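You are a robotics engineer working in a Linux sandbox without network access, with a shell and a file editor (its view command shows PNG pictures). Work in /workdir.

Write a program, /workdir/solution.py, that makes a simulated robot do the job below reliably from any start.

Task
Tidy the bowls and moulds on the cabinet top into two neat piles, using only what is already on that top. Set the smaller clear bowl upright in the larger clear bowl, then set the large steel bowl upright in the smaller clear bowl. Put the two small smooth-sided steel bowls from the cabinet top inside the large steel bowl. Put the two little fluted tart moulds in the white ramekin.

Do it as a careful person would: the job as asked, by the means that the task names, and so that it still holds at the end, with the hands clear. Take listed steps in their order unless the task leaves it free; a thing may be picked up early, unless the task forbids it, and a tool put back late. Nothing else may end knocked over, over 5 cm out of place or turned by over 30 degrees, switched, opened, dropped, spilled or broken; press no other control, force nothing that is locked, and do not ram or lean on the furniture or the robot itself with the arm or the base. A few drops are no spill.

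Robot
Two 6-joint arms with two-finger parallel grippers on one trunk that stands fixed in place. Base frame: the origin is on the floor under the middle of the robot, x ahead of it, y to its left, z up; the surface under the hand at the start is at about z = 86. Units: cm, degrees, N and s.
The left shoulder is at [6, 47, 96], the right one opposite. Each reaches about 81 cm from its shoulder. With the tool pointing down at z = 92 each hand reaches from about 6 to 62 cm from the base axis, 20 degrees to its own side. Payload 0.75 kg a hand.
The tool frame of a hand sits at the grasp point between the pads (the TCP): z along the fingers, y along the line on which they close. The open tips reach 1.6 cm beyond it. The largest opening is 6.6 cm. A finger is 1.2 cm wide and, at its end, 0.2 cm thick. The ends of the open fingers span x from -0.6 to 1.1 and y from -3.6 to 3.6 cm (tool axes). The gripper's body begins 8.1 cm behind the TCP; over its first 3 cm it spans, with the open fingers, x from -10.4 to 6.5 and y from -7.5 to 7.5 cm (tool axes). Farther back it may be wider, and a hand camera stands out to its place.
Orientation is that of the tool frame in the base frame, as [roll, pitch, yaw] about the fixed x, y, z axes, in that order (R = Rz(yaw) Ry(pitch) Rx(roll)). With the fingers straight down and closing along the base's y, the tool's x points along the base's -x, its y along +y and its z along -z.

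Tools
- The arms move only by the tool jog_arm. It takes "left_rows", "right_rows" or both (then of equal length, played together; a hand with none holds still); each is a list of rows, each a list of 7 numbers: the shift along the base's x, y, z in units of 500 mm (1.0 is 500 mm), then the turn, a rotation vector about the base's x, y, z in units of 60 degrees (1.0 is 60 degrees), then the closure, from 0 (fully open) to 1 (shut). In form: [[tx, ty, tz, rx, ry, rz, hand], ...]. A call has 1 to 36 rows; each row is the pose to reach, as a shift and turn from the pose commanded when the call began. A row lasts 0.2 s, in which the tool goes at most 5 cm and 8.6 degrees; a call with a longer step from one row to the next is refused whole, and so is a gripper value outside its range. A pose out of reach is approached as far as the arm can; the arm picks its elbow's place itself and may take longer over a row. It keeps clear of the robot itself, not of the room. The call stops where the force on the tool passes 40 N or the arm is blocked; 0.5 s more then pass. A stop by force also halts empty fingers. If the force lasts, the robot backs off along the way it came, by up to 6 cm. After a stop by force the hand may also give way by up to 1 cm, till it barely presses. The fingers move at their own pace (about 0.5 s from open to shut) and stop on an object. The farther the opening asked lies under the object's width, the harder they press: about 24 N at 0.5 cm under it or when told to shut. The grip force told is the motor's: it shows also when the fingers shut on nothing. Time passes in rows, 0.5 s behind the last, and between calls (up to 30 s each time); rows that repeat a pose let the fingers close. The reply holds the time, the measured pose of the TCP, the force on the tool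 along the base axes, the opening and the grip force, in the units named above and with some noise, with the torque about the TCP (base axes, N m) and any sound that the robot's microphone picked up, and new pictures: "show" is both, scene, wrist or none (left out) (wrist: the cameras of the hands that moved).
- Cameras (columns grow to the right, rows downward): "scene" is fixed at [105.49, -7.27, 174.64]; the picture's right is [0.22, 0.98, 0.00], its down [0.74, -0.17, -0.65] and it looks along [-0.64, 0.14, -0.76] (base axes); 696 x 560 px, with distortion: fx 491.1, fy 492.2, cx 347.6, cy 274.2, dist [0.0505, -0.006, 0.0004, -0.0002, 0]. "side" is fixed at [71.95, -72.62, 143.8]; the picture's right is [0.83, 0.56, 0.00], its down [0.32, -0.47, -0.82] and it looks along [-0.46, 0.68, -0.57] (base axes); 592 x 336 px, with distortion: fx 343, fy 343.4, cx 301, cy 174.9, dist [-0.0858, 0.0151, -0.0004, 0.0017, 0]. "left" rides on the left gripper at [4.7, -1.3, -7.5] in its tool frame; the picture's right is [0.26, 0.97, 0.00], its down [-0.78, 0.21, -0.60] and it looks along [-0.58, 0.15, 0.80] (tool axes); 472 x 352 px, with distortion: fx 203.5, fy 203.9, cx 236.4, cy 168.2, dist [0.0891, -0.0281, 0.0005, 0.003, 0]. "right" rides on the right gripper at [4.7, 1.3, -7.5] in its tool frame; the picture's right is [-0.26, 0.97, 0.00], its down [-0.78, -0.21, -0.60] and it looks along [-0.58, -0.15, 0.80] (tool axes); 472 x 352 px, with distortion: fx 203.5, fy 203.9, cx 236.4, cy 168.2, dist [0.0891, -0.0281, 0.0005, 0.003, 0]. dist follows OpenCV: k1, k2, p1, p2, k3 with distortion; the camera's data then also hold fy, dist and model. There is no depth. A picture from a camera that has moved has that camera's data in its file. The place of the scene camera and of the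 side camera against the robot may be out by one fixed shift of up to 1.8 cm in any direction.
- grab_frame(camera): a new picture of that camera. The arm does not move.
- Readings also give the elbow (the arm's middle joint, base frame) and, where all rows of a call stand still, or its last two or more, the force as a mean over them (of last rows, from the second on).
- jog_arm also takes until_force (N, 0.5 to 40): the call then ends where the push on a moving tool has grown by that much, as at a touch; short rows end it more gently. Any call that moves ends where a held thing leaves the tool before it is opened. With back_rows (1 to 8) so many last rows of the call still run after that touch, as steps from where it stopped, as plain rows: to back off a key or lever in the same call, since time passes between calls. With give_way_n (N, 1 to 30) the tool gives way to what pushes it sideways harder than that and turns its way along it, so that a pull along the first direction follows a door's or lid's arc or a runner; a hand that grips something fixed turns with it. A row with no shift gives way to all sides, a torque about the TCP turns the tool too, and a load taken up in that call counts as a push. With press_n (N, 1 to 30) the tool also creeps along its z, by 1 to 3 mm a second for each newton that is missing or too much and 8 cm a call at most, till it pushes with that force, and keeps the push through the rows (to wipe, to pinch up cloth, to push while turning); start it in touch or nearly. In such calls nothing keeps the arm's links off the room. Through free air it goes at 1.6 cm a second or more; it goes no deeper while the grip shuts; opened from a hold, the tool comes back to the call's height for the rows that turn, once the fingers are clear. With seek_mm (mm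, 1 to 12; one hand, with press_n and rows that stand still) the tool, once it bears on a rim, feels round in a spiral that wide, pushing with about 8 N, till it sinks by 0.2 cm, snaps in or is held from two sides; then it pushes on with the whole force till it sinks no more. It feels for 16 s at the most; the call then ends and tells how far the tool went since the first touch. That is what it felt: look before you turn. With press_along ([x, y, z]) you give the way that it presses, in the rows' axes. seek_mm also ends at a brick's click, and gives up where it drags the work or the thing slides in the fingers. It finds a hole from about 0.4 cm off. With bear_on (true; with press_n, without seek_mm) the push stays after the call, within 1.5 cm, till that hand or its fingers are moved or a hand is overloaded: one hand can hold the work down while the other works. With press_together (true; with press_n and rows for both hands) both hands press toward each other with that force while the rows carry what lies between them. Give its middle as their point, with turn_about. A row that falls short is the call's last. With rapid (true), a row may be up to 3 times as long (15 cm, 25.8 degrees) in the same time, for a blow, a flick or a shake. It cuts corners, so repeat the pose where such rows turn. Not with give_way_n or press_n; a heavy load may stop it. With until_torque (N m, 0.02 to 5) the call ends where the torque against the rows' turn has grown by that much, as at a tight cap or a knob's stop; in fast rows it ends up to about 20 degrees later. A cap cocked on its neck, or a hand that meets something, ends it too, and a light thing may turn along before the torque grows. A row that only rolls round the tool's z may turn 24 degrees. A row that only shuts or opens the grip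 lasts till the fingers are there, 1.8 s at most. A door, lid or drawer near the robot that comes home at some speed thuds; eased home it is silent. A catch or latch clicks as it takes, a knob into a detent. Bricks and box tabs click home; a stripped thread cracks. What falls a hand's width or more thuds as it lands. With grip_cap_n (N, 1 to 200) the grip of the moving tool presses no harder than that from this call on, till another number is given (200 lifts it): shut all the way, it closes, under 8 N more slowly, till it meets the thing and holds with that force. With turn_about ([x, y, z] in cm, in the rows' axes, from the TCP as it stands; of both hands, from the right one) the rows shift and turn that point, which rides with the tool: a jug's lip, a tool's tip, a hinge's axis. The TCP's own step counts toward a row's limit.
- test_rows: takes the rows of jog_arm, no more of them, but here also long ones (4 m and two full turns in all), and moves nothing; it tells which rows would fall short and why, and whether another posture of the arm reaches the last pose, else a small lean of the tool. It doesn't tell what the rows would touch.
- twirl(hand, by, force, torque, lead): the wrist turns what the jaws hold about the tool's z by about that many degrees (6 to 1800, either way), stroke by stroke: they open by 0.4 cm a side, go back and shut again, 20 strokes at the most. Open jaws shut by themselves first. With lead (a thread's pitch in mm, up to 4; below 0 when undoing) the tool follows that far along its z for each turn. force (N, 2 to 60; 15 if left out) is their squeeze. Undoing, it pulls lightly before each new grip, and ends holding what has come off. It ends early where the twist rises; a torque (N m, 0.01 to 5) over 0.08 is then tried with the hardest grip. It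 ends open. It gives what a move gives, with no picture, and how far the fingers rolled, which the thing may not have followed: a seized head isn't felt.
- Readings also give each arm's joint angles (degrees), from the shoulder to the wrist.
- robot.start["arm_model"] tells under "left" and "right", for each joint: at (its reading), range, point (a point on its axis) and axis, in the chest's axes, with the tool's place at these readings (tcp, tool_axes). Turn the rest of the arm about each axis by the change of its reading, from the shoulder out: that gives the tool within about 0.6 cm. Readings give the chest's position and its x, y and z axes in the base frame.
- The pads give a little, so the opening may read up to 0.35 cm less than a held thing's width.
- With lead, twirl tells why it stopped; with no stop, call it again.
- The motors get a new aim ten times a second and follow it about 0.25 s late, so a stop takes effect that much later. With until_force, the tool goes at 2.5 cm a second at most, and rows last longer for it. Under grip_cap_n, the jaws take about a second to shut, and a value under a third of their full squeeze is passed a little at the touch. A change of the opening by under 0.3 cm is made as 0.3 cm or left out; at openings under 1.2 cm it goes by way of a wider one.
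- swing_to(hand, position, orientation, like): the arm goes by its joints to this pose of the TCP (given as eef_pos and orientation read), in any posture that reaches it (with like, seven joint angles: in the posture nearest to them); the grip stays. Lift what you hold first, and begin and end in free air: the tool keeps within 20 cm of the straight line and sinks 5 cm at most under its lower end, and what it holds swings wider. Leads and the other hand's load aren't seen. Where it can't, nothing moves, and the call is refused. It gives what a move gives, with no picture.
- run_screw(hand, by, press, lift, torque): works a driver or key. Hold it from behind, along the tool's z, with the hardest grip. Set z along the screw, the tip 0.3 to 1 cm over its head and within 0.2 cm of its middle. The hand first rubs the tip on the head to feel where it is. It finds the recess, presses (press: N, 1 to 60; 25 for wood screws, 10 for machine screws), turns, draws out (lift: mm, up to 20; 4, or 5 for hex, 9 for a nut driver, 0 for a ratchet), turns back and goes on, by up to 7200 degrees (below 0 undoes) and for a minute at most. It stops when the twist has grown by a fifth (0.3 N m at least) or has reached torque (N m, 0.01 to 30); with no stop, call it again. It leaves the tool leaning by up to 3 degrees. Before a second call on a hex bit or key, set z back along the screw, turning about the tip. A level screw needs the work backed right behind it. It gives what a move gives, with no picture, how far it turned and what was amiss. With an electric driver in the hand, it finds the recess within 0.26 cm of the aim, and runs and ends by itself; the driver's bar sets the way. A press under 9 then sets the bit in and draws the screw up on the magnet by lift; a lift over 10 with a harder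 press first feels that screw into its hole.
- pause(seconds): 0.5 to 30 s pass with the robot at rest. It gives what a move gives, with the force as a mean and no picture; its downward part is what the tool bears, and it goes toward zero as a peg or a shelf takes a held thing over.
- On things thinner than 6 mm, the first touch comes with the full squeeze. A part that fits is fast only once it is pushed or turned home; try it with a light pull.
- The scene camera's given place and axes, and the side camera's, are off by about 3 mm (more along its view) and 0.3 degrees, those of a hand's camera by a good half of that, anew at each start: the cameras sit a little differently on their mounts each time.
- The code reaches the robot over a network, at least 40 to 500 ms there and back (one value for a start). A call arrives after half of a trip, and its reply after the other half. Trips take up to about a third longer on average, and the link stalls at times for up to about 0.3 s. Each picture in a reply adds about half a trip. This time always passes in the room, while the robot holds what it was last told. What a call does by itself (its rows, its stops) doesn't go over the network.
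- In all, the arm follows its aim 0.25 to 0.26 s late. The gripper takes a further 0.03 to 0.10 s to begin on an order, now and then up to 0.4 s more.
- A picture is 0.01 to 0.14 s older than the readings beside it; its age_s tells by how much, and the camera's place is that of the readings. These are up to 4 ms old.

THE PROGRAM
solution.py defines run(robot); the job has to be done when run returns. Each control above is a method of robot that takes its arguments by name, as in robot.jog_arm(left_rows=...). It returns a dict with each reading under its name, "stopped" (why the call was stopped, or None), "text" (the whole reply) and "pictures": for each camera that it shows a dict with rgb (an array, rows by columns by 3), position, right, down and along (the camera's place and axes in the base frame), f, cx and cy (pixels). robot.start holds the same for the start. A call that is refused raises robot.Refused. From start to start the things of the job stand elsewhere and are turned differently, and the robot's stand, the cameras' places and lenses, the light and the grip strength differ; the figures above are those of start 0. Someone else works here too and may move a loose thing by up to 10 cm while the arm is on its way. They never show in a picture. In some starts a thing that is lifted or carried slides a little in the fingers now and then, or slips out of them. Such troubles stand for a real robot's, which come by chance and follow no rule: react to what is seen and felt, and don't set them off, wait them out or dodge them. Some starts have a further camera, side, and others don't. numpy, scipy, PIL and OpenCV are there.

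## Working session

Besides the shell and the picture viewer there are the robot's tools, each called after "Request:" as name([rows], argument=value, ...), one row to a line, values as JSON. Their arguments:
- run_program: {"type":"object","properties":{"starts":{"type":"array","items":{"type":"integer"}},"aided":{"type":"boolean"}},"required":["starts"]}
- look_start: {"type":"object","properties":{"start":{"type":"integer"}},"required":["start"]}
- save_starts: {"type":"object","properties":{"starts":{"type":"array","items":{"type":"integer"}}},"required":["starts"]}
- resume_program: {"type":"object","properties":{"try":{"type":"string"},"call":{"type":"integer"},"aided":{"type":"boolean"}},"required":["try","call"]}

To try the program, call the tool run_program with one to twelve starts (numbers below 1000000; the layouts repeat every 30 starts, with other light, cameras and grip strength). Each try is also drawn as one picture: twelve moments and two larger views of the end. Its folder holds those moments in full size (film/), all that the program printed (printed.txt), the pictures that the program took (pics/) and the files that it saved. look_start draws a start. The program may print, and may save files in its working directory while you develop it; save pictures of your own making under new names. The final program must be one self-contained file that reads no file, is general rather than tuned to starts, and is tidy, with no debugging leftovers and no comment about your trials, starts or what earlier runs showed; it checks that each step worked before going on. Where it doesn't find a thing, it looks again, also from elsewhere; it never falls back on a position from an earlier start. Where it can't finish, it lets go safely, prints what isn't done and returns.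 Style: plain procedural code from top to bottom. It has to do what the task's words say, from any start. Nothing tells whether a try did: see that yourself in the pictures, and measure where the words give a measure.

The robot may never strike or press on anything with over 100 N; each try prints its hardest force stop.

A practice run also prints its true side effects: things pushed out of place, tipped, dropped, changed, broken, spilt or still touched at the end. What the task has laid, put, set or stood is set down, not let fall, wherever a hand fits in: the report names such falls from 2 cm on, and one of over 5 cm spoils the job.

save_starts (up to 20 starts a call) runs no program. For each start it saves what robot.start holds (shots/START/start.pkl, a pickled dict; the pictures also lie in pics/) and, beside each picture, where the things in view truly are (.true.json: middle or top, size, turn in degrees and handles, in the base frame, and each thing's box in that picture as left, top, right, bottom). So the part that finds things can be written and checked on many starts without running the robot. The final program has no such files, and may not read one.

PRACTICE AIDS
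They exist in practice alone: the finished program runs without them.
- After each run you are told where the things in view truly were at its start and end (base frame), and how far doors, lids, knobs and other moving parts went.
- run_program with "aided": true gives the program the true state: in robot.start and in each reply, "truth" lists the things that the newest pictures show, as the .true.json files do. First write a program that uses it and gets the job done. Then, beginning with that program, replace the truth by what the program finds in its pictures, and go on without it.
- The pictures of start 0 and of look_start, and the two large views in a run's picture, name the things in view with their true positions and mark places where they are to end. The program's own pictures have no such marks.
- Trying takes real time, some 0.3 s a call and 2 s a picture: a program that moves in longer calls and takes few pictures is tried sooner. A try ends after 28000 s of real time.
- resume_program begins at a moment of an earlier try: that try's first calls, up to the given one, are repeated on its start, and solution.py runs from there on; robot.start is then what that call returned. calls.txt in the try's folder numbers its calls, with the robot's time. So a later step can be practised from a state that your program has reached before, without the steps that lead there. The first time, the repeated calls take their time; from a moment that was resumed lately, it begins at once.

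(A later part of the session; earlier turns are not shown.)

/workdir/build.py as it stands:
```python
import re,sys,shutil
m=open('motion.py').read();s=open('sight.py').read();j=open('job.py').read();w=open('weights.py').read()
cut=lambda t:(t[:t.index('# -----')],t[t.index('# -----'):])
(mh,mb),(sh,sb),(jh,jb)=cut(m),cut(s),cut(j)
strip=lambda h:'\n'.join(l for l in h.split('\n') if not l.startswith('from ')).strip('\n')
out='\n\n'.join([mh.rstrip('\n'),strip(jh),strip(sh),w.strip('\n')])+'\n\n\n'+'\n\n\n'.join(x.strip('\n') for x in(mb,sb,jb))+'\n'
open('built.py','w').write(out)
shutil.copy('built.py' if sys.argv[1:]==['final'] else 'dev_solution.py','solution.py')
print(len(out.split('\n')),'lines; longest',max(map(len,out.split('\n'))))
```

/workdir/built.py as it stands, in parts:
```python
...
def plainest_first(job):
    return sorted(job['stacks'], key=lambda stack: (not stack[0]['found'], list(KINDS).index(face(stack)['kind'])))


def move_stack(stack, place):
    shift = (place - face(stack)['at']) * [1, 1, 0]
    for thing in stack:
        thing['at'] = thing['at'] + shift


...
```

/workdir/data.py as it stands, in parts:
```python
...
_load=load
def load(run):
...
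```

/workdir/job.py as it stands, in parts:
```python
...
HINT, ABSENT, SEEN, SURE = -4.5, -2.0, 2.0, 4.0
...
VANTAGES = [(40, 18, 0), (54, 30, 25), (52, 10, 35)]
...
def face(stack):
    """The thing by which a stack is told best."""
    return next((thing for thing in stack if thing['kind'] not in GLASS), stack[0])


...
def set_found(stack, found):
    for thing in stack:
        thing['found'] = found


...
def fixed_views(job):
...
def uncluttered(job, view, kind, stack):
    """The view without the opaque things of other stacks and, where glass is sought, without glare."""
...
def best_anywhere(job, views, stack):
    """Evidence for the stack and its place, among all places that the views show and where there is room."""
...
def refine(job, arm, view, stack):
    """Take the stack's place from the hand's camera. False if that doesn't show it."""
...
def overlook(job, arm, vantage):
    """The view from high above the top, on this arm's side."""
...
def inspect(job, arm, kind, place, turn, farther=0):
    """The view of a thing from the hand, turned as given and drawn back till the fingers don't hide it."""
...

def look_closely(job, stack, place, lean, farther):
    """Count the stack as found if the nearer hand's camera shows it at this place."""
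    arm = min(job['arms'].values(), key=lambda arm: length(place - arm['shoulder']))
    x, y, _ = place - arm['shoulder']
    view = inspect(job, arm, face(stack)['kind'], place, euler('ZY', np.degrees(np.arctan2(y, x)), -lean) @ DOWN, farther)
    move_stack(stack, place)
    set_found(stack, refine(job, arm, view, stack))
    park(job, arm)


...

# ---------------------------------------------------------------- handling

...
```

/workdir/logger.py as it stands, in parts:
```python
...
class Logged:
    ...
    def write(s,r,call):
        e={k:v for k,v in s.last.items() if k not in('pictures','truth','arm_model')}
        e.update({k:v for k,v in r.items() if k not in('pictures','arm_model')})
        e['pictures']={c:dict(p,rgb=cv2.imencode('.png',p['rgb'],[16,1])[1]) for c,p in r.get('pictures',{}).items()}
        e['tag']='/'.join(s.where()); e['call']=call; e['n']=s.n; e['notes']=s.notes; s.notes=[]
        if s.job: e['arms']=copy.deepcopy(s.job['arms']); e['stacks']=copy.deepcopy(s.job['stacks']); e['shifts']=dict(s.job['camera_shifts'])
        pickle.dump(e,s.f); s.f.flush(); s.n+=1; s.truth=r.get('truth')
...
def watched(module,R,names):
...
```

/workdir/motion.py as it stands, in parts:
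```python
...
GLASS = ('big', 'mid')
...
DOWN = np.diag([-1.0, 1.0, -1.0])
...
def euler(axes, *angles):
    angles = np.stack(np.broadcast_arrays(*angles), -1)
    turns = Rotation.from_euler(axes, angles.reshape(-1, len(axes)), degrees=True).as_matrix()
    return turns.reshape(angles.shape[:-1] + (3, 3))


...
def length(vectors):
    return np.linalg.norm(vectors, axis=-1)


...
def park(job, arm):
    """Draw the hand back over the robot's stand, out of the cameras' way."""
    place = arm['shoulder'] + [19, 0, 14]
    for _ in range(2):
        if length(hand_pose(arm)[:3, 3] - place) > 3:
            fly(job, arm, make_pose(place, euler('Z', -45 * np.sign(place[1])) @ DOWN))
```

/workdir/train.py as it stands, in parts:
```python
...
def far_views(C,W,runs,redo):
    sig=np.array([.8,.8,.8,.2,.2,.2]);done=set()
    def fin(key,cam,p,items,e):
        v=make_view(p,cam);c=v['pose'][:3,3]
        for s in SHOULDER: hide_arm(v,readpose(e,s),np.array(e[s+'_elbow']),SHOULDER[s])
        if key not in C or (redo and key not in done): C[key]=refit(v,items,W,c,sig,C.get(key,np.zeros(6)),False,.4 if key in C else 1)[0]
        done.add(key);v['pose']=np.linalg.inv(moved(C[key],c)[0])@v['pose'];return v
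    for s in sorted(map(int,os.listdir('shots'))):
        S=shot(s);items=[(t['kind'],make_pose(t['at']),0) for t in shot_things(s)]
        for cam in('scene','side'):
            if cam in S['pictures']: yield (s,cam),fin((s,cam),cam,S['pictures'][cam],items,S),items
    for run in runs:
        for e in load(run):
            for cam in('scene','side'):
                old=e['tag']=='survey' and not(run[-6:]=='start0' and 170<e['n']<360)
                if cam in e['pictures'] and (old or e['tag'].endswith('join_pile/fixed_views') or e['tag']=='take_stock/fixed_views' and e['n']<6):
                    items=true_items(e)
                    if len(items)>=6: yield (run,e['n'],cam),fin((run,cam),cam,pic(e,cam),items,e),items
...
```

Request:
save_starts(starts=[1160,1161,1162,1163,1164,1165,1166,1167,1168,1169,1170,1171,1172,1173,1174,1175,1176,1177,1178,1179])

```text
shots/1160: start.pkl, pics/000_scene.true.json, pics/000_right.true.json, pics/000_left.true.json, pics/000_side.true.json
shots/1161: start.pkl, pics/000_scene.true.json, pics/000_right.true.json, pics/000_left.true.json, pics/000_side.true.json
shots/1162: start.pkl, pics/000_scene.true.json, pics/000_right.true.json, pics/000_left.true.json, pics/000_side.true.json
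shots/1163: start.pkl, pics/000_scene.true.json, pics/000_right.true.json, pics/000_left.true.json, pics/000_side.true.json
shots/1164: start.pkl, pics/000_scene.true.json, pics/000_right.true.json, pics/000_left.true.json, pics/000_side.true.json
shots/1165: start.pkl, pics/000_scene.true.json, pics/000_right.true.json, pics/000_left.true.json, pics/000_side.true.json
shots/1166: start.pkl, pics/000_scene.true.json, pics/000_right.true.json, pics/000_left.true.json, pics/000_side.true.json
shots/1167: start.pkl, pics/000_scene.true.json, pics/000_right.true.json, pics/000_left.true.json, pics/000_side.true.json
shots/1168: start.pkl, pics/000_scene.true.json, pics/000_right.true.json, pics/000_left.true.json, pics/000_side.true.json
shots/1169: start.pkl, pics/000_scene.true.json, pics/000_right.true.json, pics/000_left.true.json, pics/000_side.true.json
shots/1170: start.pkl, pics/000_scene.true.json, pics/000_right.true.json, pics/000_left.true.json, pics/000_side.true.json
shots/1171: start.pkl, pics/000_scene.true.json, pics/000_right.true.json, pics/000_left.true.json, pics/000_side.true.json
shots/1172: start.pkl, pics/000_scene.true.json, pics/000_right.true.json, pics/000_left.true.json, pics/000_side.true.json
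shots/1173: start.pkl, pics/000_scene.true.json, pics/000_right.true.json, pics/000_left.true.json, pics/000_side.true.json
shots/1174: start.pkl, pics/000_scene.true.json, pics/000_right.true.json, pics/000_left.true.json, pics/000_side.true.json
shots/1175: start.pkl, pics/000_scene.true.json, pics/000_right.true.json, pics/000_left.true.json, pics/000_side.true.json
shots/1176: start.pkl, pics/000_scene.true.json, pics/000_right.true.json, pics/000_left.true.json, pics/000_side.true.json
shots/1177: start.pkl, pics/000_scene.true.json, pics/000_right.true.json, pics/000_left.true.json, pics/000_side.true.json
shots/1178: start.pkl, pics/000_scene.true.json, pics/000_right.true.json, pics/000_left.true.json, pics/000_side.true.json
shots/1179: start.pkl, pics/000_scene.true.json, pics/000_right.true.json, pics/000_left.true.json, pics/000_side.true.json
```

Request:
save_starts(starts=[1180,1181,1182,1183,1184,1185,1186,1187,1188,1189,1190,1191,1192,1193,1194,1195,1196,1197,1198,1199])

```text
shots/1180: start.pkl, pics/000_scene.true.json, pics/000_right.true.json, pics/000_left.true.json, pics/000_side.true.json
shots/1181: start.pkl, pics/000_scene.true.json, pics/000_right.true.json, pics/000_left.true.json, pics/000_side.true.json
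shots/1182: start.pkl, pics/000_scene.true.json, pics/000_right.true.json, pics/000_left.true.json, pics/000_side.true.json
shots/1183: start.pkl, pics/000_scene.true.json, pics/000_right.true.json, pics/000_left.true.json, pics/000_side.true.json
shots/1184: start.pkl, pics/000_scene.true.json, pics/000_right.true.json, pics/000_left.true.json, pics/000_side.true.json
shots/1185: start.pkl, pics/000_scene.true.json, pics/000_right.true.json, pics/000_left.true.json, pics/000_side.true.json
shots/1186: start.pkl, pics/000_scene.true.json, pics/000_right.true.json, pics/000_left.true.json, pics/000_side.true.json
shots/1187: start.pkl, pics/000_scene.true.json, pics/000_right.true.json, pics/000_left.true.json, pics/000_side.true.json
shots/1188: start.pkl, pics/000_scene.true.json, pics/000_right.true.json, pics/000_left.true.json, pics/000_side.true.json
shots/1189: start.pkl, pics/000_scene.true.json, pics/000_right.true.json, pics/000_left.true.json, pics/000_side.true.json
shots/1190: start.pkl, pics/000_scene.true.json, pics/000_right.true.json, pics/000_left.true.json, pics/000_side.true.json
shots/1191: start.pkl, pics/000_scene.true.json, pics/000_right.true.json, pics/000_left.true.json, pics/000_side.true.json
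shots/1192: start.pkl, pics/000_scene.true.json, pics/000_right.true.json, pics/000_left.true.json, pics/000_side.true.json
shots/1193: start.pkl, pics/000_scene.true.json, pics/000_right.true.json, pics/000_left.true.json, pics/000_side.true.json
shots/1194: start.pkl, pics/000_scene.true.json, pics/000_right.true.json, pics/000_left.true.json, pics/000_side.true.json
shots/1195: start.pkl, pics/000_scene.true.json, pics/000_right.true.json, pics/000_left.true.json, pics/000_side.true.json
shots/1196: start.pkl, pics/000_scene.true.json, pics/000_right.true.json, pics/000_left.true.json, pics/000_side.true.json
shots/1197: start.pkl, pics/000_scene.true.json, pics/000_right.true.json, pics/000_left.true.json, pics/000_side.true.json
shots/1198: start.pkl, pics/000_scene.true.json, pics/000_right.true.json, pics/000_left.true.json, pics/000_side.true.json
shots/1199: start.pkl, pics/000_scene.true.json, pics/000_right.true.json, pics/000_left.true.json, pics/000_side.true.json
```

```bash
cd /workdir; export OMP_NUM_THREADS=1 OPENBLAS_NUM_THREADS=1
sed -i "s/for s in sorted(map(int,os.listdir('shots'))):/for s in sorted(x for x in map(int,os.listdir('shots')) if x<int(os.environ.get('UPTO',99999))):/" train.py
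(UPTO=1140 nohup python3 train.py fixed 007_start3 009 010 011 012 > train_fixed.log 2>&1 &)
python3 build.py
cat > solution.py <<'E'
import sys; sys.path.insert(0,'/workdir')
import importlib.util, logger, numpy as np
def run(robot):
    spec=importlib.util.spec_from_file_location('built','/workdir/built.py');B=importlib.util.module_from_spec(spec);spec.loader.exec_module(B)
    R=logger.Logged(robot)
    logger.watched(B,R,'climb sight best_near locate best_anywhere look_closely refine'.split())
    def practise(job,pile,kind):
        if kind!='mid': return False
        for stack in B.plainest_first(job):
            k=stack[0]['kind']
            if not stack[0]['found']: print(k,'never found');continue
            at=stack[0]['at'];out=[]
            for lean,farther in ([(0,2),(25,2),(35,6),(0,6)] if k in B.GLASS else [(0,2)]):
                B.set_found(stack,False);B.look_closely(job,stack,at,lean,farther);out.append(int(stack[0]['found']))
            B.move_stack(stack,at);B.set_found(stack,True);print(k,out,end='; ')
        print();return False
    B.add_to_pile=practise
    B.print=lambda *a:None
    try: B.run(R)
    finally: R.write({},None)
E
```

```text
1107 lines; longest 122
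```

Request:
run_program(starts=[1030,1035,1065,1107,1128,1133,1098,136], aided=true)

```text
start 1030: the program crashed; ended at 130 s after 49 calls; force stops 0; side effects: none; picture: runs/025_start1030/film.png
truly, at the start (base frame, cm): clear bowl middle [63.6, 26.3, 89.4], turned -20.0 degrees; glass bowl top [58.0, 3.0, 86.4], turned 90.0 degrees; issue bowl middle [64.5, -18.2, 89.0], turned -33.0 degrees; glass bowl top [63.6, 26.3, 86.4], turned -20.0 degrees; small steel bowl middle [37.9, 13.1, 87.7], turned 57.0 degrees; store bowl top [64.5, -18.2, 86.4], turned -33.0 degrees; small steel bowl middle [42.0, 35.7, 87.7], turned 101.0 degrees; tart mould middle [39.2, 2.1, 87.4], turned -82.0 degrees; ramekin top [41.0, -10.0, 86.4], turned 90.0 degrees; tart mould middle [46.1, -19.6, 87.4], turned -58.0 degrees; ramekin middle [41.0, -9.8, 88.5], turned 90.0 degrees; clear bowl middle [58.0, 3.0, 90.0], turned 90.0 degrees
truly, at the end (base frame, cm): clear bowl middle [63.6, 26.3, 89.4], turned -20.0 degrees; glass bowl top [58.0, 3.0, 86.4], turned 90.0 degrees; issue bowl middle [64.5, -18.2, 89.0], turned -33.0 degrees; glass bowl top [63.6, 26.3, 86.4], turned -20.0 degrees; small steel bowl middle [37.9, 13.1, 87.7], turned 57.0 degrees; store bowl top [64.5, -18.2, 86.4], turned -33.0 degrees; small steel bowl middle [42.0, 35.7, 87.7], turned 101.0 degrees; tart mould middle [39.2, 2.1, 87.4], turned -82.0 degrees; ramekin top [41.0, -10.0, 86.4], turned 90.0 degrees; tart mould middle [46.1, -19.6, 87.4], turned -58.0 degrees; tea towel middle [62.1, -49.9, 86.1], its own corners [[79.8, -70.7, 86.1], [76.7, -28.5, 86.1], [45.1, -29.8, 86.1], [48.2, -72.0, 86.2]], 100% lying open
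truly, parts that move: baking cabinet drawer five slides from 0 (shut) to 368 (open) mm: 0 at the start, 0 to 0 on the way, 0 at the end; baking cabinet drawer one slides from 0 (shut) to 368 (open) mm: 0 at the start, 0 to 0 on the way, 0 at the end; baking cabinet drawer nine slides from 0 (shut) to 368 (open) mm: 0 at the start, 0 to 0 on the way, 0 at the end
ramekin [1]; steel [1]; cup [1]; cup [1]; mould [1]; mould [1]; /workdir/built.py:208: RuntimeWarning: invalid value encountered in sqrt
  excess = np.maximum(out - np.sqrt(reach ** 2 - w[..., 2] ** 2), 0)
/workdir/built.py:257: RuntimeWarning: invalid value encountered in cast
  cell = np.clip((world[..., :2] - MAP_ORIGIN) / CELL + 0.5, 0, np.array(MAP_SHAPE) - 1).astype(int)
Traceback (most recent call last):
  File "solution.py", line 19, in run
    try: B.run(R)
         ~~~~~^^^
  File "/workdir/built.py", line 1100, in run
    if not add_to_pile(job, pile, kind):
           ~~~~~~~~~~~^^^^^^^^^^^^^^^^^
  File "solution.py", line 14, in practise
    B.set_found(stack,False);B.look_closely(job,stack,at,lean,farther);out.append(int(stack[0]['found']))
                             ~~~~~~~~~~~~~~^^^^^^^^^^^^^^^^^^^^^^^^^^^
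  File "/workdir/logger.py", line 41, in wrapper
    before=slim(a);r=f(*a);R.notes.append(dict(f=name,before=before,after=slim(a),r=slim(r),by=sys._getframe(1).f_code.co_name));return r
                     ~^^^^
  File "/workdir/built.py", line 866, in look_closely
    view = inspect(job, arm, face(stack)['kind'], place, euler('ZY', np.degrees(np.arctan2(y, x)), -lean) @ DOWN, farther)
  File "/workdir/built.py", line 857, in inspect
    rise = np.maximum(sunk(relief(standing(job), 2.5, False), poses, hand_points(arm['opening'])) + 2, 0)
                      ~~~~^^^^^^^^^^^^^^^^^^^^^^^^^^^^^^^^^^^^^^^^^^^^^^^^^^^^^^^^^^^^^^^^^^^^^^^
  File "/workdir/built.py", line 258, in sunk
    return (heights[cell[..., 0], cell[..., 1]] - world[..., 2]).max(-1)
            ~~~~~~~^^^^^^^^^^^^^^^^^^^^^^^^^^^^
IndexError: index -9223372036854775808 is out of bounds for axis 0 with size 900

start 1035: the program ran to its end; ended at 224 s after 88 calls; force stops 0; side effects: none; picture: runs/025_start1035/film.png
truly, at the start (base frame, cm): clear bowl middle [71.8, 20.7, 89.4], turned 10.0 degrees; glass bowl top [58.0, -2.0, 86.4], turned 90.0 degrees; issue bowl middle [65.4, -21.9, 89.0], turned 177.0 degrees; glass bowl top [71.8, 20.7, 86.4], turned 10.0 degrees; small steel bowl middle [39.1, 7.4, 87.7], turned 88.0 degrees; small steel bowl middle [37.7, 29.9, 87.7], turned -150.0 degrees; tart mould middle [42.1, -3.9, 87.4], turned 48.0 degrees; ramekin top [49.5, -24.5, 86.4], turned -43.0 degrees; tart mould middle [37.6, -28.1, 87.4], turned -118.0 degrees; ramekin middle [49.7, -24.6, 88.5], turned -43.0 degrees; clear bowl middle [58.0, -2.0, 90.0], turned 90.0 degrees
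truly, at the end (base frame, cm): clear bowl middle [71.8, 20.7, 89.4], turned 10.0 degrees; glass bowl top [58.0, -2.0, 86.4], turned 90.0 degrees; issue bowl middle [65.4, -21.9, 89.0], turned 177.0 degrees; glass bowl top [71.8, 20.7, 86.4], turned 10.0 degrees; small steel bowl middle [39.1, 7.4, 87.7], turned 88.0 degrees; small steel bowl middle [37.7, 29.9, 87.7], turned -150.0 degrees; tart mould middle [42.1, -3.9, 87.4], turned 48.0 degrees; ramekin top [49.5, -24.5, 86.4], turned -43.0 degrees; tart mould middle [37.6, -28.1, 87.4], turned -118.0 degrees; ramekin middle [49.7, -24.6, 88.5], turned -43.0 degrees
truly, parts that move: baking cabinet drawer one slides from 0 (shut) to 368 (open) mm: 0 at the start, 0 to 0 on the way, 0 at the end; baking cabinet drawer five slides from 0 (shut) to 368 (open) mm: 0 at the start, 0 to 0 on the way, 0 at the end; baking cabinet drawer nine slides from 0 (shut) to 368 (open) mm: 0 at the start, 0 to 0 on the way, 0 at the end; baking cabinet drawer six slides from 0 (shut) to 368 (open) mm: 0 at the start, 0 to 0 on the way, 0 at the end
ramekin [1]; steel [0]; cup [1]; cup [1]; mould [1]; mould [1]; mid [0, 0, 0, 0]; big never found

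start 1065: the program crashed; ended at 134 s after 51 calls; force stops 0; side effects: none; picture: runs/025_start1065/film.png
truly, at the start (base frame, cm): clear bowl middle [71.8, 20.7, 89.4], turned 10.0 degrees; glass bowl top [58.0, -2.0, 86.4], turned 90.0 degrees; issue bowl middle [65.4, -21.9, 89.0], turned 177.0 degrees; glass bowl top [71.8, 20.7, 86.4], turned 10.0 degrees; small steel bowl middle [39.1, 7.4, 87.7], turned 88.0 degrees; store bowl top [65.4, -21.9, 86.4], turned 177.0 degrees; small steel bowl middle [37.7, 29.9, 87.7], turned -150.0 degrees; tart mould middle [42.1, -3.9, 87.4], turned 48.0 degrees; ramekin top [49.5, -24.5, 86.4], turned -43.0 degrees; tart mould middle [37.6, -28.1, 87.4], turned -118.0 degrees; ramekin middle [49.7, -24.6, 88.5], turned -43.0 degrees; clear bowl middle [58.0, -2.0, 90.0], turned 90.0 degrees
truly, at the end (base frame, cm): clear bowl middle [71.8, 20.7, 89.4], turned 10.0 degrees; glass bowl top [58.0, -2.0, 86.4], turned 90.0 degrees; issue bowl middle [65.4, -21.9, 89.0], turned 177.0 degrees; glass bowl top [71.8, 20.7, 86.4], turned 10.0 degrees; small steel bowl middle [39.1, 7.4, 87.7], turned 88.0 degrees; store bowl top [65.4, -21.9, 86.4], turned 177.0 degrees; small steel bowl middle [37.7, 29.9, 87.7], turned -150.0 degrees; tart mould middle [42.1, -3.9, 87.4], turned 48.0 degrees; ramekin top [49.5, -24.5, 86.4], turned -43.0 degrees; tart mould middle [37.6, -28.1, 87.4], turned -118.0 degrees; ramekin middle [49.7, -24.6, 88.5], turned -43.0 degrees
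truly, parts that move: baking cabinet drawer five slides from 0 (shut) to 368 (open) mm: 0 at the start, 0 to 0 on the way, 0 at the end; baking cabinet drawer one slides from 0 (shut) to 368 (open) mm: 0 at the start, 0 to 0 on the way, 0 at the end; baking cabinet drawer nine slides from 0 (shut) to 368 (open) mm: 0 at the start, 0 to 0 on the way, 0 at the end; baking cabinet drawer six slides from 0 (shut) to 368 (open) mm: 0 at the start, 0 to 0 on the way, 0 at the end
ramekin [1]; steel [1]; cup [1]; cup [1]; mould [1]; mould [1]; /workdir/built.py:208: RuntimeWarning: invalid value encountered in sqrt
  excess = np.maximum(out - np.sqrt(reach ** 2 - w[..., 2] ** 2), 0)
/workdir/built.py:257: RuntimeWarning: invalid value encountered in cast
  cell = np.clip((world[..., :2] - MAP_ORIGIN) / CELL + 0.5, 0, np.array(MAP_SHAPE) - 1).astype(int)
Traceback (most recent call last):
  File "solution.py", line 19, in run
    try: B.run(R)
         ~~~~~^^^
  File "/workdir/built.py", line 1100, in run
    if not add_to_pile(job, pile, kind):
           ~~~~~~~~~~~^^^^^^^^^^^^^^^^^
  File "solution.py", line 14, in practise
    B.set_found(stack,False);B.look_closely(job,stack,at,lean,farther);out.append(int(stack[0]['found']))
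                             ~~~~~~~~~~~~~~^^^^^^^^^^^^^^^^^^^^^^^^^^^
  File "/workdir/logger.py", line 41, in wrapper
    before=slim(a);r=f(*a);R.notes.append(dict(f=name,before=before,after=slim(a),r=slim(r),by=sys._getframe(1).f_code.co_name));return r
                     ~^^^^
  File "/workdir/built.py", line 866, in look_closely
    view = inspect(job, arm, face(stack)['kind'], place, euler('ZY', np.degrees(np.arctan2(y, x)), -lean) @ DOWN, farther)
  File "/workdir/built.py", line 857, in inspect
    rise = np.maximum(sunk(relief(standing(job), 2.5, False), poses, hand_points(arm['opening'])) + 2, 0)
                      ~~~~^^^^^^^^^^^^^^^^^^^^^^^^^^^^^^^^^^^^^^^^^^^^^^^^^^^^^^^^^^^^^^^^^^^^^^^
  File "/workdir/built.py", line 258, in sunk
    return (heights[cell[..., 0], cell[..., 1]] - world[..., 2]).max(-1)
            ~~~~~~~^^^^^^^^^^^^^^^^^^^^^^^^^^^^
IndexError: index -9223372036854775808 is out of bounds for axis 0 with size 900

start 1107: the program crashed; ended at 85 s after 38 calls; force stops 0; side effects: none; picture: runs/025_start1107/film.png
truly, at the start (base frame, cm): clear bowl middle [57.4, 24.3, 89.4], turned 147.0 degrees; glass bowl top [55.4, -2.0, 86.4], turned -169.0 degrees; issue bowl middle [56.8, -23.9, 89.0], turned -168.0 degrees; glass bowl top [57.4, 24.3, 86.4], turned 147.0 degrees; small steel bowl middle [36.7, 21.7, 87.7], turned 175.0 degrees; small steel bowl middle [39.2, 32.0, 87.7], turned -90.0 degrees; tart mould middle [32.0, -3.4, 87.4], turned -146.0 degrees; ramekin top [34.9, -23.1, 86.4], turned -124.0 degrees; tart mould middle [32.0, -37.7, 87.4], turned 126.0 degrees; ramekin middle [34.8, -23.3, 88.5], turned -124.0 degrees; clear bowl middle [55.4, -2.0, 90.0], turned -169.0 degrees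; baking cabinet drawer five middle [44.9, -4.0, 71.1], slid to 0.0 (shut 0.0, open 36.8)
truly, at the end (base frame, cm): clear bowl middle [57.4, 24.3, 89.4], turned 147.0 degrees; glass bowl top [55.4, -2.0, 86.4], turned -169.0 degrees; issue bowl middle [56.8, -23.9, 89.0], turned -168.0 degrees; glass bowl top [57.4, 24.3, 86.4], turned 147.0 degrees; small steel bowl middle [36.7, 21.7, 87.7], turned 175.0 degrees; small steel bowl middle [39.2, 32.0, 87.7], turned -90.0 degrees; tart mould middle [32.0, -3.4, 87.4], turned -146.0 degrees; ramekin top [34.9, -23.1, 86.4], turned -124.0 degrees; tart mould middle [32.0, -37.7, 87.4], turned 126.0 degrees; ramekin middle [34.8, -23.3, 88.5], turned -124.0 degrees; tea towel middle [57.1, -54.9, 86.1], its own corners [[74.8, -75.7, 86.1], [71.7, -33.4, 86.1], [40.1, -34.7, 86.1], [43.2, -77.0, 86.2]], 100% lying open; baking cabinet drawer nine middle [44.9, -46.0, 71.1], slid to 0.0 (shut 0.0, open 36.8)
truly, parts that move: baking cabinet drawer five slides from 0 (shut) to 368 (open) mm: 0 at the start, 0 to 0 on the way, 0 at the end; baking cabinet drawer nine slides from 0 (shut) to 368 (open) mm: 0 at the start, 0 to 0 on the way, 0 at the end; baking cabinet drawer one slides from 0 (shut) to 368 (open) mm: 0 at the start, 0 to 0 on the way, 0 at the end
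/workdir/built.py:208: RuntimeWarning: invalid value encountered in sqrt
  excess = np.maximum(out - np.sqrt(reach ** 2 - w[..., 2] ** 2), 0)
/workdir/built.py:257: RuntimeWarning: invalid value encountered in cast
  cell = np.clip((world[..., :2] - MAP_ORIGIN) / CELL + 0.5, 0, np.array(MAP_SHAPE) - 1).astype(int)
Traceback (most recent call last):
  File "solution.py", line 19, in run
    try: B.run(R)
         ~~~~~^^^
  File "/workdir/built.py", line 1096, in run
    take_stock(job)
    ~~~~~~~~~~^^^^^
  File "/workdir/built.py", line 1086, in take_stock
    look_again(job, [stack])
    ~~~~~~~~~~^^^^^^^^^^^^^^
  File "/workdir/built.py", line 882, in look_again
    look_closely(job, stack, place, vantage[2], 2 + 2 * rank)
    ~~~~~~~~~~~~^^^^^^^^^^^^^^^^^^^^^^^^^^^^^^^^^^^^^^^^^^^^^
  File "/workdir/logger.py", line 41, in wrapper
    before=slim(a);r=f(*a);R.notes.append(dict(f=name,before=before,after=slim(a),r=slim(r),by=sys._getframe(1).f_code.co_name));return r
                     ~^^^^
  File "/workdir/built.py", line 866, in look_closely
    view = inspect(job, arm, face(stack)['kind'], place, euler('ZY', np.degrees(np.arctan2(y, x)), -lean) @ DOWN, farther)
  File "/workdir/built.py", line 857, in inspect
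    rise = np.maximum(sunk(relief(standing(job), 2.5, False), poses, hand_points(arm['opening'])) + 2, 0)
                      ~~~~^^^^^^^^^^^^^^^^^^^^^^^^^^^^^^^^^^^^^^^^^^^^^^^^^^^^^^^^^^^^^^^^^^^^^^^
  File "/workdir/built.py", line 258, in sunk
    return (heights[cell[..., 0], cell[..., 1]] - world[..., 2]).max(-1)
            ~~~~~~~^^^^^^^^^^^^^^^^^^^^^^^^^^^^
IndexError: index -9223372036854775808 is out of bounds for axis 0 with size 900

start 1128: the program crashed; ended at 120 s after 49 calls; force stops 0; side effects: none; picture: runs/025_start1128/film.png
truly, at the start (base frame, cm): clear bowl middle [66.7, 28.5, 89.4], turned -126.0 degrees; glass bowl top [53.0, 3.0, 86.4], turned 90.0 degrees; issue bowl middle [58.7, -19.3, 89.0], turned 62.0 degrees; glass bowl top [66.7, 28.5, 86.4], turned -126.0 degrees; small steel bowl middle [36.0, 11.4, 87.7], turned 47.0 degrees; store bowl top [58.7, -19.3, 86.4], turned 62.0 degrees; small steel bowl middle [40.2, 25.4, 87.7], turned -125.0 degrees; tart mould middle [32.3, -0.1, 87.4], turned 69.0 degrees; ramekin top [36.0, -10.0, 86.4], turned 90.0 degrees; tart mould middle [34.0, -21.0, 87.4], turned 28.0 degrees; ramekin middle [36.0, -9.8, 88.5], turned 90.0 degrees; clear bowl middle [53.0, 3.0, 90.0], turned 90.0 degrees; baking cabinet drawer five middle [44.9, 1.0, 71.1], slid to 0.0 (shut 0.0, open 36.8)
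truly, at the end (base frame, cm): clear bowl middle [66.7, 28.5, 89.4], turned -126.0 degrees; glass bowl top [53.0, 3.0, 86.4], turned 90.0 degrees; issue bowl middle [58.7, -19.3, 89.0], turned 62.0 degrees; glass bowl top [66.7, 28.5, 86.4], turned -126.0 degrees; small steel bowl middle [36.0, 11.4, 87.7], turned 47.0 degrees; store bowl top [58.7, -19.3, 86.4], turned 62.0 degrees; small steel bowl middle [40.2, 25.4, 87.7], turned -125.0 degrees; tart mould middle [32.3, -0.1, 87.4], turned 69.0 degrees; ramekin top [36.0, -10.0, 86.4], turned 90.0 degrees; tart mould middle [34.0, -21.0, 87.4], turned 28.0 degrees; tea towel middle [57.1, -49.9, 86.1], its own corners [[74.8, -70.7, 86.1], [71.7, -28.5, 86.1], [40.1, -29.8, 86.1], [43.2, -72.0, 86.2]], 100% lying open; ramekin middle [36.0, -9.8, 88.5], turned 90.0 degrees
truly, parts that move: baking cabinet drawer five slides from 0 (shut) to 368 (open) mm: 0 at the start, 0 to 0 on the way, 0 at the end; baking cabinet drawer one slides from 0 (shut) to 368 (open) mm: 0 at the start, 0 to 0 on the way, 0 at the end; baking cabinet drawer nine slides from 0 (shut) to 368 (open) mm: 0 at the start, 0 to 0 on the way, 0 at the end
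ramekin [1]; steel [1]; cup [1]; cup [1]; mould [1]; mould [1]; /workdir/built.py:208: RuntimeWarning: invalid value encountered in sqrt
  excess = np.maximum(out - np.sqrt(reach ** 2 - w[..., 2] ** 2), 0)
/workdir/built.py:257: RuntimeWarning: invalid value encountered in cast
  cell = np.clip((world[..., :2] - MAP_ORIGIN) / CELL + 0.5, 0, np.array(MAP_SHAPE) - 1).astype(int)
Traceback (most recent call last):
  File "solution.py", line 19, in run
    try: B.run(R)
         ~~~~~^^^
  File "/workdir/built.py", line 1100, in run
    if not add_to_pile(job, pile, kind):
           ~~~~~~~~~~~^^^^^^^^^^^^^^^^^
  File "solution.py", line 14, in practise
    B.set_found(stack,False);B.look_closely(job,stack,at,lean,farther);out.append(int(stack[0]['found']))
                             ~~~~~~~~~~~~~~^^^^^^^^^^^^^^^^^^^^^^^^^^^
  File "/workdir/logger.py", line 41, in wrapper
    before=slim(a);r=f(*a);R.notes.append(dict(f=name,before=before,after=slim(a),r=slim(r),by=sys._getframe(1).f_code.co_name));return r
                     ~^^^^
  File "/workdir/built.py", line 866, in look_closely
    view = inspect(job, arm, face(stack)['kind'], place, euler('ZY', np.degrees(np.arctan2(y, x)), -lean) @ DOWN, farther)
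  File "/workdir/built.py", line 857, in inspect
    rise = np.maximum(sunk(relief(standing(job), 2.5, False), poses, hand_points(arm['opening'])) + 2, 0)
                      ~~~~^^^^^^^^^^^^^^^^^^^^^^^^^^^^^^^^^^^^^^^^^^^^^^^^^^^^^^^^^^^^^^^^^^^^^^^
  File "/workdir/built.py", line 258, in sunk
    return (heights[cell[..., 0], cell[..., 1]] - world[..., 2]).max(-1)
            ~~~~~~~^^^^^^^^^^^^^^^^^^^^^^^^^^^^
IndexError: index -9223372036854775808 is out of bounds for axis 0 with size 900

start 1133: the program crashed; ended at 116 s after 51 calls; force stops 0; side effects: none; picture: runs/025_start1133/film.png
truly, at the start (base frame, cm): clear bowl middle [62.9, 25.7, 89.4], turned -178.0 degrees; glass bowl top [53.0, 3.0, 86.4], turned 90.0 degrees; issue bowl middle [55.7, -15.9, 89.0], turned 4.0 degrees; glass bowl top [62.9, 25.7, 86.4], turned -178.0 degrees; small steel bowl middle [32.7, 27.2, 87.7], turned -180.0 degrees; store bowl top [55.7, -15.9, 86.4], turned 4.0 degrees; small steel bowl middle [39.5, 38.3, 87.7], turned -124.0 degrees; tart mould middle [37.5, 9.5, 87.4], turned -116.0 degrees; ramekin top [36.6, -5.0, 86.4], turned -169.0 degrees; tart mould middle [32.3, -19.7, 87.4], turned 103.0 degrees; ramekin middle [36.4, -5.0, 88.5], turned -169.0 degrees; clear bowl middle [53.0, 3.0, 90.0], turned 90.0 degrees; baking cabinet drawer five middle [44.9, 1.0, 71.1], slid to 0.0 (shut 0.0, open 36.8)
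truly, at the end (base frame, cm): clear bowl middle [62.9, 25.7, 89.4], turned -178.0 degrees; glass bowl top [53.0, 3.0, 86.4], turned 90.0 degrees; issue bowl middle [55.7, -15.9, 89.0], turned 4.0 degrees; glass bowl top [62.9, 25.7, 86.4], turned -178.0 degrees; small steel bowl middle [32.7, 27.2, 87.7], turned -180.0 degrees; store bowl top [55.7, -15.9, 86.4], turned 4.0 degrees; small steel bowl middle [39.5, 38.3, 87.7], turned -124.0 degrees; tart mould middle [37.5, 9.5, 87.4], turned -116.0 degrees; ramekin top [36.6, -5.0, 86.4], turned -169.0 degrees; tart mould middle [32.3, -19.7, 87.4], turned 103.0 degrees; tea towel middle [57.1, -49.9, 86.1], its own corners [[74.8, -70.7, 86.1], [71.7, -28.4, 86.1], [40.1, -29.7, 86.1], [43.2, -72.0, 86.2]], 100% lying open; baking cabinet drawer nine middle [44.9, -41.0, 71.1], slid to 0.0 (shut 0.0, open 36.8)
truly, parts that move: baking cabinet drawer five slides from 0 (shut) to 368 (open) mm: 0 at the start, 0 to 0 on the way, 0 at the end; baking cabinet drawer one slides from 0 (shut) to 368 (open) mm: 0 at the start, 0 to 0 on the way, 0 at the end; baking cabinet drawer nine slides from 0 (shut) to 368 (open) mm: 0 at the start, 0 to 0 on the way, 0 at the end
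ramekin [1]; steel [1]; cup [1]; cup [1]; mould [1]; mould [1]; /workdir/built.py:208: RuntimeWarning: invalid value encountered in sqrt
  excess = np.maximum(out - np.sqrt(reach ** 2 - w[..., 2] ** 2), 0)
/workdir/built.py:257: RuntimeWarning: invalid value encountered in cast
  cell = np.clip((world[..., :2] - MAP_ORIGIN) / CELL + 0.5, 0, np.array(MAP_SHAPE) - 1).astype(int)
Traceback (most recent call last):
  File "solution.py", line 19, in run
    try: B.run(R)
         ~~~~~^^^
  File "/workdir/built.py", line 1100, in run
    if not add_to_pile(job, pile, kind):
           ~~~~~~~~~~~^^^^^^^^^^^^^^^^^
  File "solution.py", line 14, in practise
    B.set_found(stack,False);B.look_closely(job,stack,at,lean,farther);out.append(int(stack[0]['found']))
                             ~~~~~~~~~~~~~~^^^^^^^^^^^^^^^^^^^^^^^^^^^
  File "/workdir/logger.py", line 41, in wrapper
    before=slim(a);r=f(*a);R.notes.append(dict(f=name,before=before,after=slim(a),r=slim(r),by=sys._getframe(1).f_code.co_name));return r
                     ~^^^^
  File "/workdir/built.py", line 866, in look_closely
    view = inspect(job, arm, face(stack)['kind'], place, euler('ZY', np.degrees(np.arctan2(y, x)), -lean) @ DOWN, farther)
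  File "/workdir/built.py", line 857, in inspect
    rise = np.maximum(sunk(relief(standing(job), 2.5, False), poses, hand_points(arm['opening'])) + 2, 0)
                      ~~~~^^^^^^^^^^^^^^^^^^^^^^^^^^^^^^^^^^^^^^^^^^^^^^^^^^^^^^^^^^^^^^^^^^^^^^^
  File "/workdir/built.py", line 258, in sunk
    return (heights[cell[..., 0], cell[..., 1]] - world[..., 2]).max(-1)
            ~~~~~~~^^^^^^^^^^^^^^^^^^^^^^^^^^^^
IndexError: index -9223372036854775808 is out of bounds for axis 0 with size 900

start 1098: the program crashed; ended at 131 s after 51 calls; force stops 0; side effects: none; picture: runs/025_start1098/film.png
truly, at the start (base frame, cm): clear bowl middle [66.7, 28.5, 89.4], turned -126.0 degrees; glass bowl top [53.0, 3.0, 86.4], turned 90.0 degrees; issue bowl middle [58.7, -19.3, 89.0], turned 62.0 degrees; glass bowl top [66.7, 28.5, 86.4], turned -126.0 degrees; small steel bowl middle [36.0, 11.4, 87.7], turned 47.0 degrees; store bowl top [58.7, -19.3, 86.4], turned 62.0 degrees; small steel bowl middle [40.2, 25.4, 87.7], turned -125.0 degrees; tart mould middle [32.3, -0.1, 87.4], turned 69.0 degrees; ramekin top [36.0, -10.0, 86.4], turned 90.0 degrees; tart mould middle [34.0, -21.0, 87.4], turned 28.0 degrees; ramekin middle [36.0, -9.8, 88.5], turned 90.0 degrees; clear bowl middle [53.0, 3.0, 90.0], turned 90.0 degrees
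truly, at the end (base frame, cm): clear bowl middle [66.7, 28.5, 89.4], turned -126.0 degrees; glass bowl top [53.0, 3.0, 86.4], turned 90.0 degrees; issue bowl middle [58.7, -19.3, 89.0], turned 62.0 degrees; glass bowl top [66.7, 28.5, 86.4], turned -126.0 degrees; small steel bowl middle [36.0, 11.4, 87.7], turned 47.0 degrees; store bowl top [58.7, -19.3, 86.4], turned 62.0 degrees; small steel bowl middle [40.2, 25.4, 87.7], turned -125.0 degrees; tart mould middle [32.3, -0.1, 87.4], turned 69.0 degrees; ramekin top [36.0, -10.0, 86.4], turned 90.0 degrees; tart mould middle [34.0, -21.0, 87.4], turned 28.0 degrees; tea towel middle [57.1, -49.9, 86.1], its own corners [[74.8, -70.7, 86.1], [71.7, -28.5, 86.1], [40.1, -29.8, 86.1], [43.2, -72.0, 86.2]], 100% lying open; ramekin middle [36.0, -9.8, 88.5], turned 90.0 degrees; baking cabinet drawer nine middle [44.9, -41.0, 71.1], slid to 0.0 (shut 0.0, open 36.8); baking cabinet drawer one middle [44.9, 43.0, 71.1], slid to 0.0 (shut 0.0, open 36.8)
truly, parts that move: baking cabinet drawer one slides from 0 (shut) to 368 (open) mm: 0 at the start, 0 to 0 on the way, 0 at the end; baking cabinet drawer nine slides from 0 (shut) to 368 (open) mm: 0 at the start, 0 to 0 on the way, 0 at the end; baking cabinet drawer five slides from 0 (shut) to 368 (open) mm: 0 at the start, 0 to 0 on the way, 0 at the end
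ramekin [1]; steel [1]; cup [1]; cup [1]; mould [1]; mould [1]; /workdir/built.py:208: RuntimeWarning: invalid value encountered in sqrt
  excess = np.maximum(out - np.sqrt(reach ** 2 - w[..., 2] ** 2), 0)
/workdir/built.py:257: RuntimeWarning: invalid value encountered in cast
  cell = np.clip((world[..., :2] - MAP_ORIGIN) / CELL + 0.5, 0, np.array(MAP_SHAPE) - 1).astype(int)
Traceback (most recent call last):
  File "solution.py", line 19, in run
    try: B.run(R)
         ~~~~~^^^
  File "/workdir/built.py", line 1100, in run
    if not add_to_pile(job, pile, kind):
           ~~~~~~~~~~~^^^^^^^^^^^^^^^^^
  File "solution.py", line 14, in practise
    B.set_found(stack,False);B.look_closely(job,stack,at,lean,farther);out.append(int(stack[0]['found']))
                             ~~~~~~~~~~~~~~^^^^^^^^^^^^^^^^^^^^^^^^^^^
  File "/workdir/logger.py", line 41, in wrapper
    before=slim(a);r=f(*a);R.notes.append(dict(f=name,before=before,after=slim(a),r=slim(r),by=sys._getframe(1).f_code.co_name));return r
                     ~^^^^
  File "/workdir/built.py", line 866, in look_closely
    view = inspect(job, arm, face(stack)['kind'], place, euler('ZY', np.degrees(np.arctan2(y, x)), -lean) @ DOWN, farther)
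  File "/workdir/built.py", line 857, in inspect
    rise = np.maximum(sunk(relief(standing(job), 2.5, False), poses, hand_points(arm['opening'])) + 2, 0)
                      ~~~~^^^^^^^^^^^^^^^^^^^^^^^^^^^^^^^^^^^^^^^^^^^^^^^^^^^^^^^^^^^^^^^^^^^^^^^
  File "/workdir/built.py", line 258, in sunk
    return (heights[cell[..., 0], cell[..., 1]] - world[..., 2]).max(-1)
            ~~~~~~~^^^^^^^^^^^^^^^^^^^^^^^^^^^^
IndexError: index -9223372036854775808 is out of bounds for axis 0 with size 900

start 136: the program crashed; ended at 108 s after 40 calls; force stops 0; side effects: none; picture: runs/025_start136/film.png
truly, at the start (base frame, cm): clear bowl middle [54.3, 31.1, 89.4], turned 22.0 degrees; glass bowl top [58.5, 2.1, 86.4], turned 177.0 degrees; issue bowl middle [54.6, -19.0, 89.0], turned 71.0 degrees; glass bowl top [54.3, 31.1, 86.4], turned 22.0 degrees; small steel bowl middle [35.4, 14.0, 87.7], turned 16.0 degrees; store bowl top [54.6, -19.0, 86.4], turned 71.0 degrees; small steel bowl middle [35.0, 26.8, 87.7], turned 45.0 degrees; tart mould middle [35.9, 3.5, 87.4], turned 136.0 degrees; ramekin top [33.6, -9.2, 86.4], turned -110.0 degrees; tart mould middle [35.3, -20.5, 87.4], turned 55.0 degrees; ramekin middle [33.5, -9.4, 88.5], turned -110.0 degrees; clear bowl middle [58.5, 2.1, 90.0], turned 177.0 degrees; baking cabinet drawer five middle [44.9, 1.0, 71.1], slid to 0.0 (shut 0.0, open 36.8)
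truly, at the end (base frame, cm): clear bowl middle [54.3, 31.1, 89.4], turned 22.0 degrees; glass bowl top [58.5, 2.1, 86.4], turned 177.0 degrees; issue bowl middle [54.6, -19.0, 89.0], turned 71.0 degrees; glass bowl top [54.3, 31.1, 86.4], turned 22.0 degrees; small steel bowl middle [35.4, 14.0, 87.7], turned 16.0 degrees; store bowl top [54.6, -19.0, 86.4], turned 71.0 degrees; small steel bowl middle [35.0, 26.8, 87.7], turned 45.0 degrees; tart mould middle [35.9, 3.5, 87.4], turned 136.0 degrees; ramekin top [33.6, -9.2, 86.4], turned -110.0 degrees; tart mould middle [35.3, -20.5, 87.4], turned 55.0 degrees; tea towel middle [57.1, -49.9, 86.1], its own corners [[74.8, -70.7, 86.1], [71.7, -28.5, 86.1], [40.1, -29.8, 86.1], [43.2, -72.0, 86.2]], 100% lying open
truly, parts that move: baking cabinet drawer five slides from 0 (shut) to 368 (open) mm: 0 at the start, 0 to 0 on the way, 0 at the end; baking cabinet drawer one slides from 0 (shut) to 368 (open) mm: 0 at the start, 0 to 0 on the way, 0 at the end; baking cabinet drawer nine slides from 0 (shut) to 368 (open) mm: 0 at the start, 0 to 0 on the way, 0 at the end
ramekin [1]; steel [1]; cup [1]; cup [1]; mould [1]; mould [1]; /workdir/built.py:208: RuntimeWarning: invalid value encountered in sqrt
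  excess = np.maximum(out - np.sqrt(reach ** 2 - w[..., 2] ** 2), 0)
/workdir/built.py:257: RuntimeWarning: invalid value encountered in cast
  cell = np.clip((world[..., :2] - MAP_ORIGIN) / CELL + 0.5, 0, np.array(MAP_SHAPE) - 1).astype(int)
Traceback (most recent call last):
  File "solution.py", line 19, in run
    try: B.run(R)
         ~~~~~^^^
  File "/workdir/built.py", line 1100, in run
    if not add_to_pile(job, pile, kind):
           ~~~~~~~~~~~^^^^^^^^^^^^^^^^^
  File "solution.py", line 14, in practise
    B.set_found(stack,False);B.look_closely(job,stack,at,lean,farther);out.append(int(stack[0]['found']))
                             ~~~~~~~~~~~~~~^^^^^^^^^^^^^^^^^^^^^^^^^^^
  File "/workdir/logger.py", line 41, in wrapper
    before=slim(a);r=f(*a);R.notes.append(dict(f=name,before=before,after=slim(a),r=slim(r),by=sys._getframe(1).f_code.co_name));return r
                     ~^^^^
  File "/workdir/built.py", line 866, in look_closely
    view = inspect(job, arm, face(stack)['kind'], place, euler('ZY', np.degrees(np.arctan2(y, x)), -lean) @ DOWN, farther)
  File "/workdir/built.py", line 857, in inspect
    rise = np.maximum(sunk(relief(standing(job), 2.5, False), poses, hand_points(arm['opening'])) + 2, 0)
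                      ~~~~^^^^^^^^^^^^^^^^^^^^^^^^^^^^^^^^^^^^^^^^^^^^^^^^^^^^^^^^^^^^^^^^^^^^^^^
  File "/workdir/built.py", line 258, in sunk
    return (heights[cell[..., 0], cell[..., 1]] - world[..., 2]).max(-1)
            ~~~~~~~^^^^^^^^^^^^^^^^^^^^^^^^^^^^
IndexError: index -9223372036854775808 is out of bounds for axis 0 with size 900
```

```bash
cd /workdir; export OMP_NUM_THREADS=1 OPENBLAS_NUM_THREADS=1; cp keep/final_013.py solution.py; cat > lc.py <<'E'
from data import *
for run in sorted(glob.glob(f'runs/{sys.argv[1]}*')):
    L=_load(run) if 0 else load(run);o=[]
    for e in L:
        N=e['notes'];last=None
        for i,n in enumerate(N):
            if n['f']=='best_anywhere' and n['by']=='look_again': o.append(f"hint {n['before'][2][0]['kind']} {n['r'][0]:.1f}@{n['r'][1][0]:.0f},{n['r'][1][1]:.0f}")
            if n['f']=='refine' and n['by']=='look_closely' and 'take_stock' in e['tag']+L[e['n']-1]['tag']:
                c=[m for m in N[:i] if m['f']=='climb']
                o.append(f"LOOK {n['r']} {c[-1]['r'][0] if c else -9:.1f}")
    print(run[5:],'; '.join(o))
E
python3 lc.py 025; cat train_fixed.log; pgrep -f train.py
```

```text
025_start1030 hint cup 11.3@38,13; hint cup -4.2@30,-29; hint cup -0.5@38,13; LOOK True 15.9
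025_start1035 hint mould 1.7@41,-5; hint mould 4.0@42,-5; hint mould 1.2@54,-30; LOOK True 4.4; hint big -5.0@81,52; hint big -4.7@56,-8; hint big 4.1@58,-3; LOOK False -0.1; hint big -5.0@54,25; hint big -4.6@69,-51; hint big 5.3@58,-3; LOOK False -1.1; hint big -2.2@56,-3; hint big -1.8@58,-3; hint big 6.1@58,-3; LOOK False -3.1; LOOK False -0.7; LOOK False -3.2
025_start1065 hint mid -3.0@73,20; hint mid -4.8@68,-42; hint mid -1.9@73,21; hint mid 5.0@73,21; LOOK True 5.7
025_start1098 hint cup 9.6@35,11; hint cup -1.0@65,-18; hint cup 0.8@35,11; hint cup -4.2@32,-13; LOOK True 17.6
025_start1107 hint steel -4.6@82,-1; hint steel -3.9@56,-24; hint steel 0.3@57,-23; hint steel 2.4@57,-23; LOOK True 6.2; hint big 0.0@56,-0; hint big -2.3@56,-2; hint big 0.8@56,-1; hint big 1.0@56,-1; LOOK False -5.0; LOOK False -5.0
025_start1128 hint cup 9.4@37,10; hint cup -3.9@81,1; hint cup -3.0@36,10; LOOK True 18.7
025_start1133 hint mid -4.7@35,51; hint mid -4.4@66,-43; hint mid -2.0@62,25; hint mid -3.6@62,25; LOOK True 0.3
025_start136 
9540
```

```bash
cd /workdir; export OMP_NUM_THREADS=1 OPENBLAS_NUM_THREADS=1
python3 - <<'E'
s=open('job.py').read()
a=s.index('def look_closely(');b=s.index('# ---------------------------------------------------------------- handling')
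s=s[:a]+'''def look_closely(job, stack, swing):
    """Whether the nearer hand's camera shows the stack at its supposed place, looking from so far round."""
    thing = face(stack)
    arm = min(job['arms'].values(), key=lambda arm: length(thing['at'] - arm['shoulder']))
    x, y, _ = thing['at'] - arm['shoulder']
    turn = euler('ZYZ', np.degrees(np.arctan2(y, x)), -np.clip(1.5 * (np.hypot(x, y) - 45), 0, 45), swing) @ DOWN
    shown = refine(job, arm, inspect(job, arm, thing['kind'], thing['at'], turn, 2), stack)
    park(job, arm)
    return shown


def look_again(job, wanted):
    """Till one of the wanted stacks is found, look from more and more places, and closely where a view hints at it.
    Little else looks like the glass bowls, so less evidence will do for them."""
    stack, kind = wanted[0], face(wanted[0])['kind']
    for vantage, swing in zip(VANTAGES, (0, 35, -35)):
        if any(each[0]['found'] for each in wanted):
            break
        views = [overlook(job, arm, vantage) for arm in job['arms'].values()] + fixed_views(job)
        hints = [best_anywhere(job, [uncluttered(job, view, kind, stack)], stack) for view in views]
        for score, place in sorted(hints, key=lambda hint: -hint[0]):
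            if score > HINT and not stack[0]['found']:
                move_stack(stack, place)
                set_found(stack, score > (ABSENT if kind in GLASS else SURE) or look_closely(job, stack, swing))
    return [each for each in wanted if each[0]['found']]


'''+s[b:]
open('job.py','w').write(s)
s=open('motion.py').read()
a="excess = np.maximum(out - np.sqrt(reach ** 2 - w[..., 2] ** 2), 0)"
assert a in s
s=s.replace(a,"excess = np.maximum(out - np.sqrt(np.maximum(reach ** 2 - w[..., 2] ** 2, 20 ** 2)), 0)")
open('motion.py','w').write(s)
E
while pgrep -f train.py >/dev/null && [ $SECONDS -lt 560 ]; do sleep 5; done; cat train_fixed.log
```

```text
(no output)
```

```bash
cd /workdir; ps -eo pid,etime,time,rss,cmd | grep "[t]rain" | cut -c1-150; cat train_fixed.log; ls -la w_*.pkl; free -m
```

```text
-rw-r--r-- 1 agent agent 27600627 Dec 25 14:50 w_fixed.pkl
-rw-r--r-- 1 agent agent 18058536 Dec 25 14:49 w_hand.pkl
-rw-r--r-- 1 agent agent      518 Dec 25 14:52 w_nested.pkl
               total        used        free      shared  buff/cache   available
Mem:            3984         571        2115          13        1542        3413
Swap:              0           0           0
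```

```bash
cd /workdir; while ps -p 9540 >/dev/null && [ $SECONDS -lt 560 ]; do sleep 5; done; cat train_fixed.log
```

```text
(no output)
```

```bash
cd /workdir; echo $SECONDS; for i in $(seq 110); do ps -p 9540 >/dev/null || break; sleep 5; done; cat train_fixed.log
```

```text
39002
ramekin 1038 pos [-0.7  4.   6.2 10.7] neg [ 2.   1.5  1.  -0. ] err [0.19, 0.36, 0.61]
steel 1000 pos [-1.   3.8  6.  11.8] neg [7.5 3.3 1.2 0. ] err [0.18, 0.36, 0.49]
cup 1129 pos [-9.2 -0.6  4.1  9.3] neg [5.1 3.7 2.5 1. ] err [0.2, 0.4, 0.72]
mould 1674 pos [-7.8  0.6  3.6  7.8] neg [8.1 6.  4.5 2. ] err [0.12, 0.25, 0.71]
big 465 pos [-6.9 -2.1  3.1 10.3] neg [5.9 4.4 3.  0.5] err [0.1, 0.24, 0.56]
mid 444 pos [-9.5 -2.2  2.3 10. ] neg [4.6 4.2 3.4 1. ] err [0.12, 0.3, 0.93]
```

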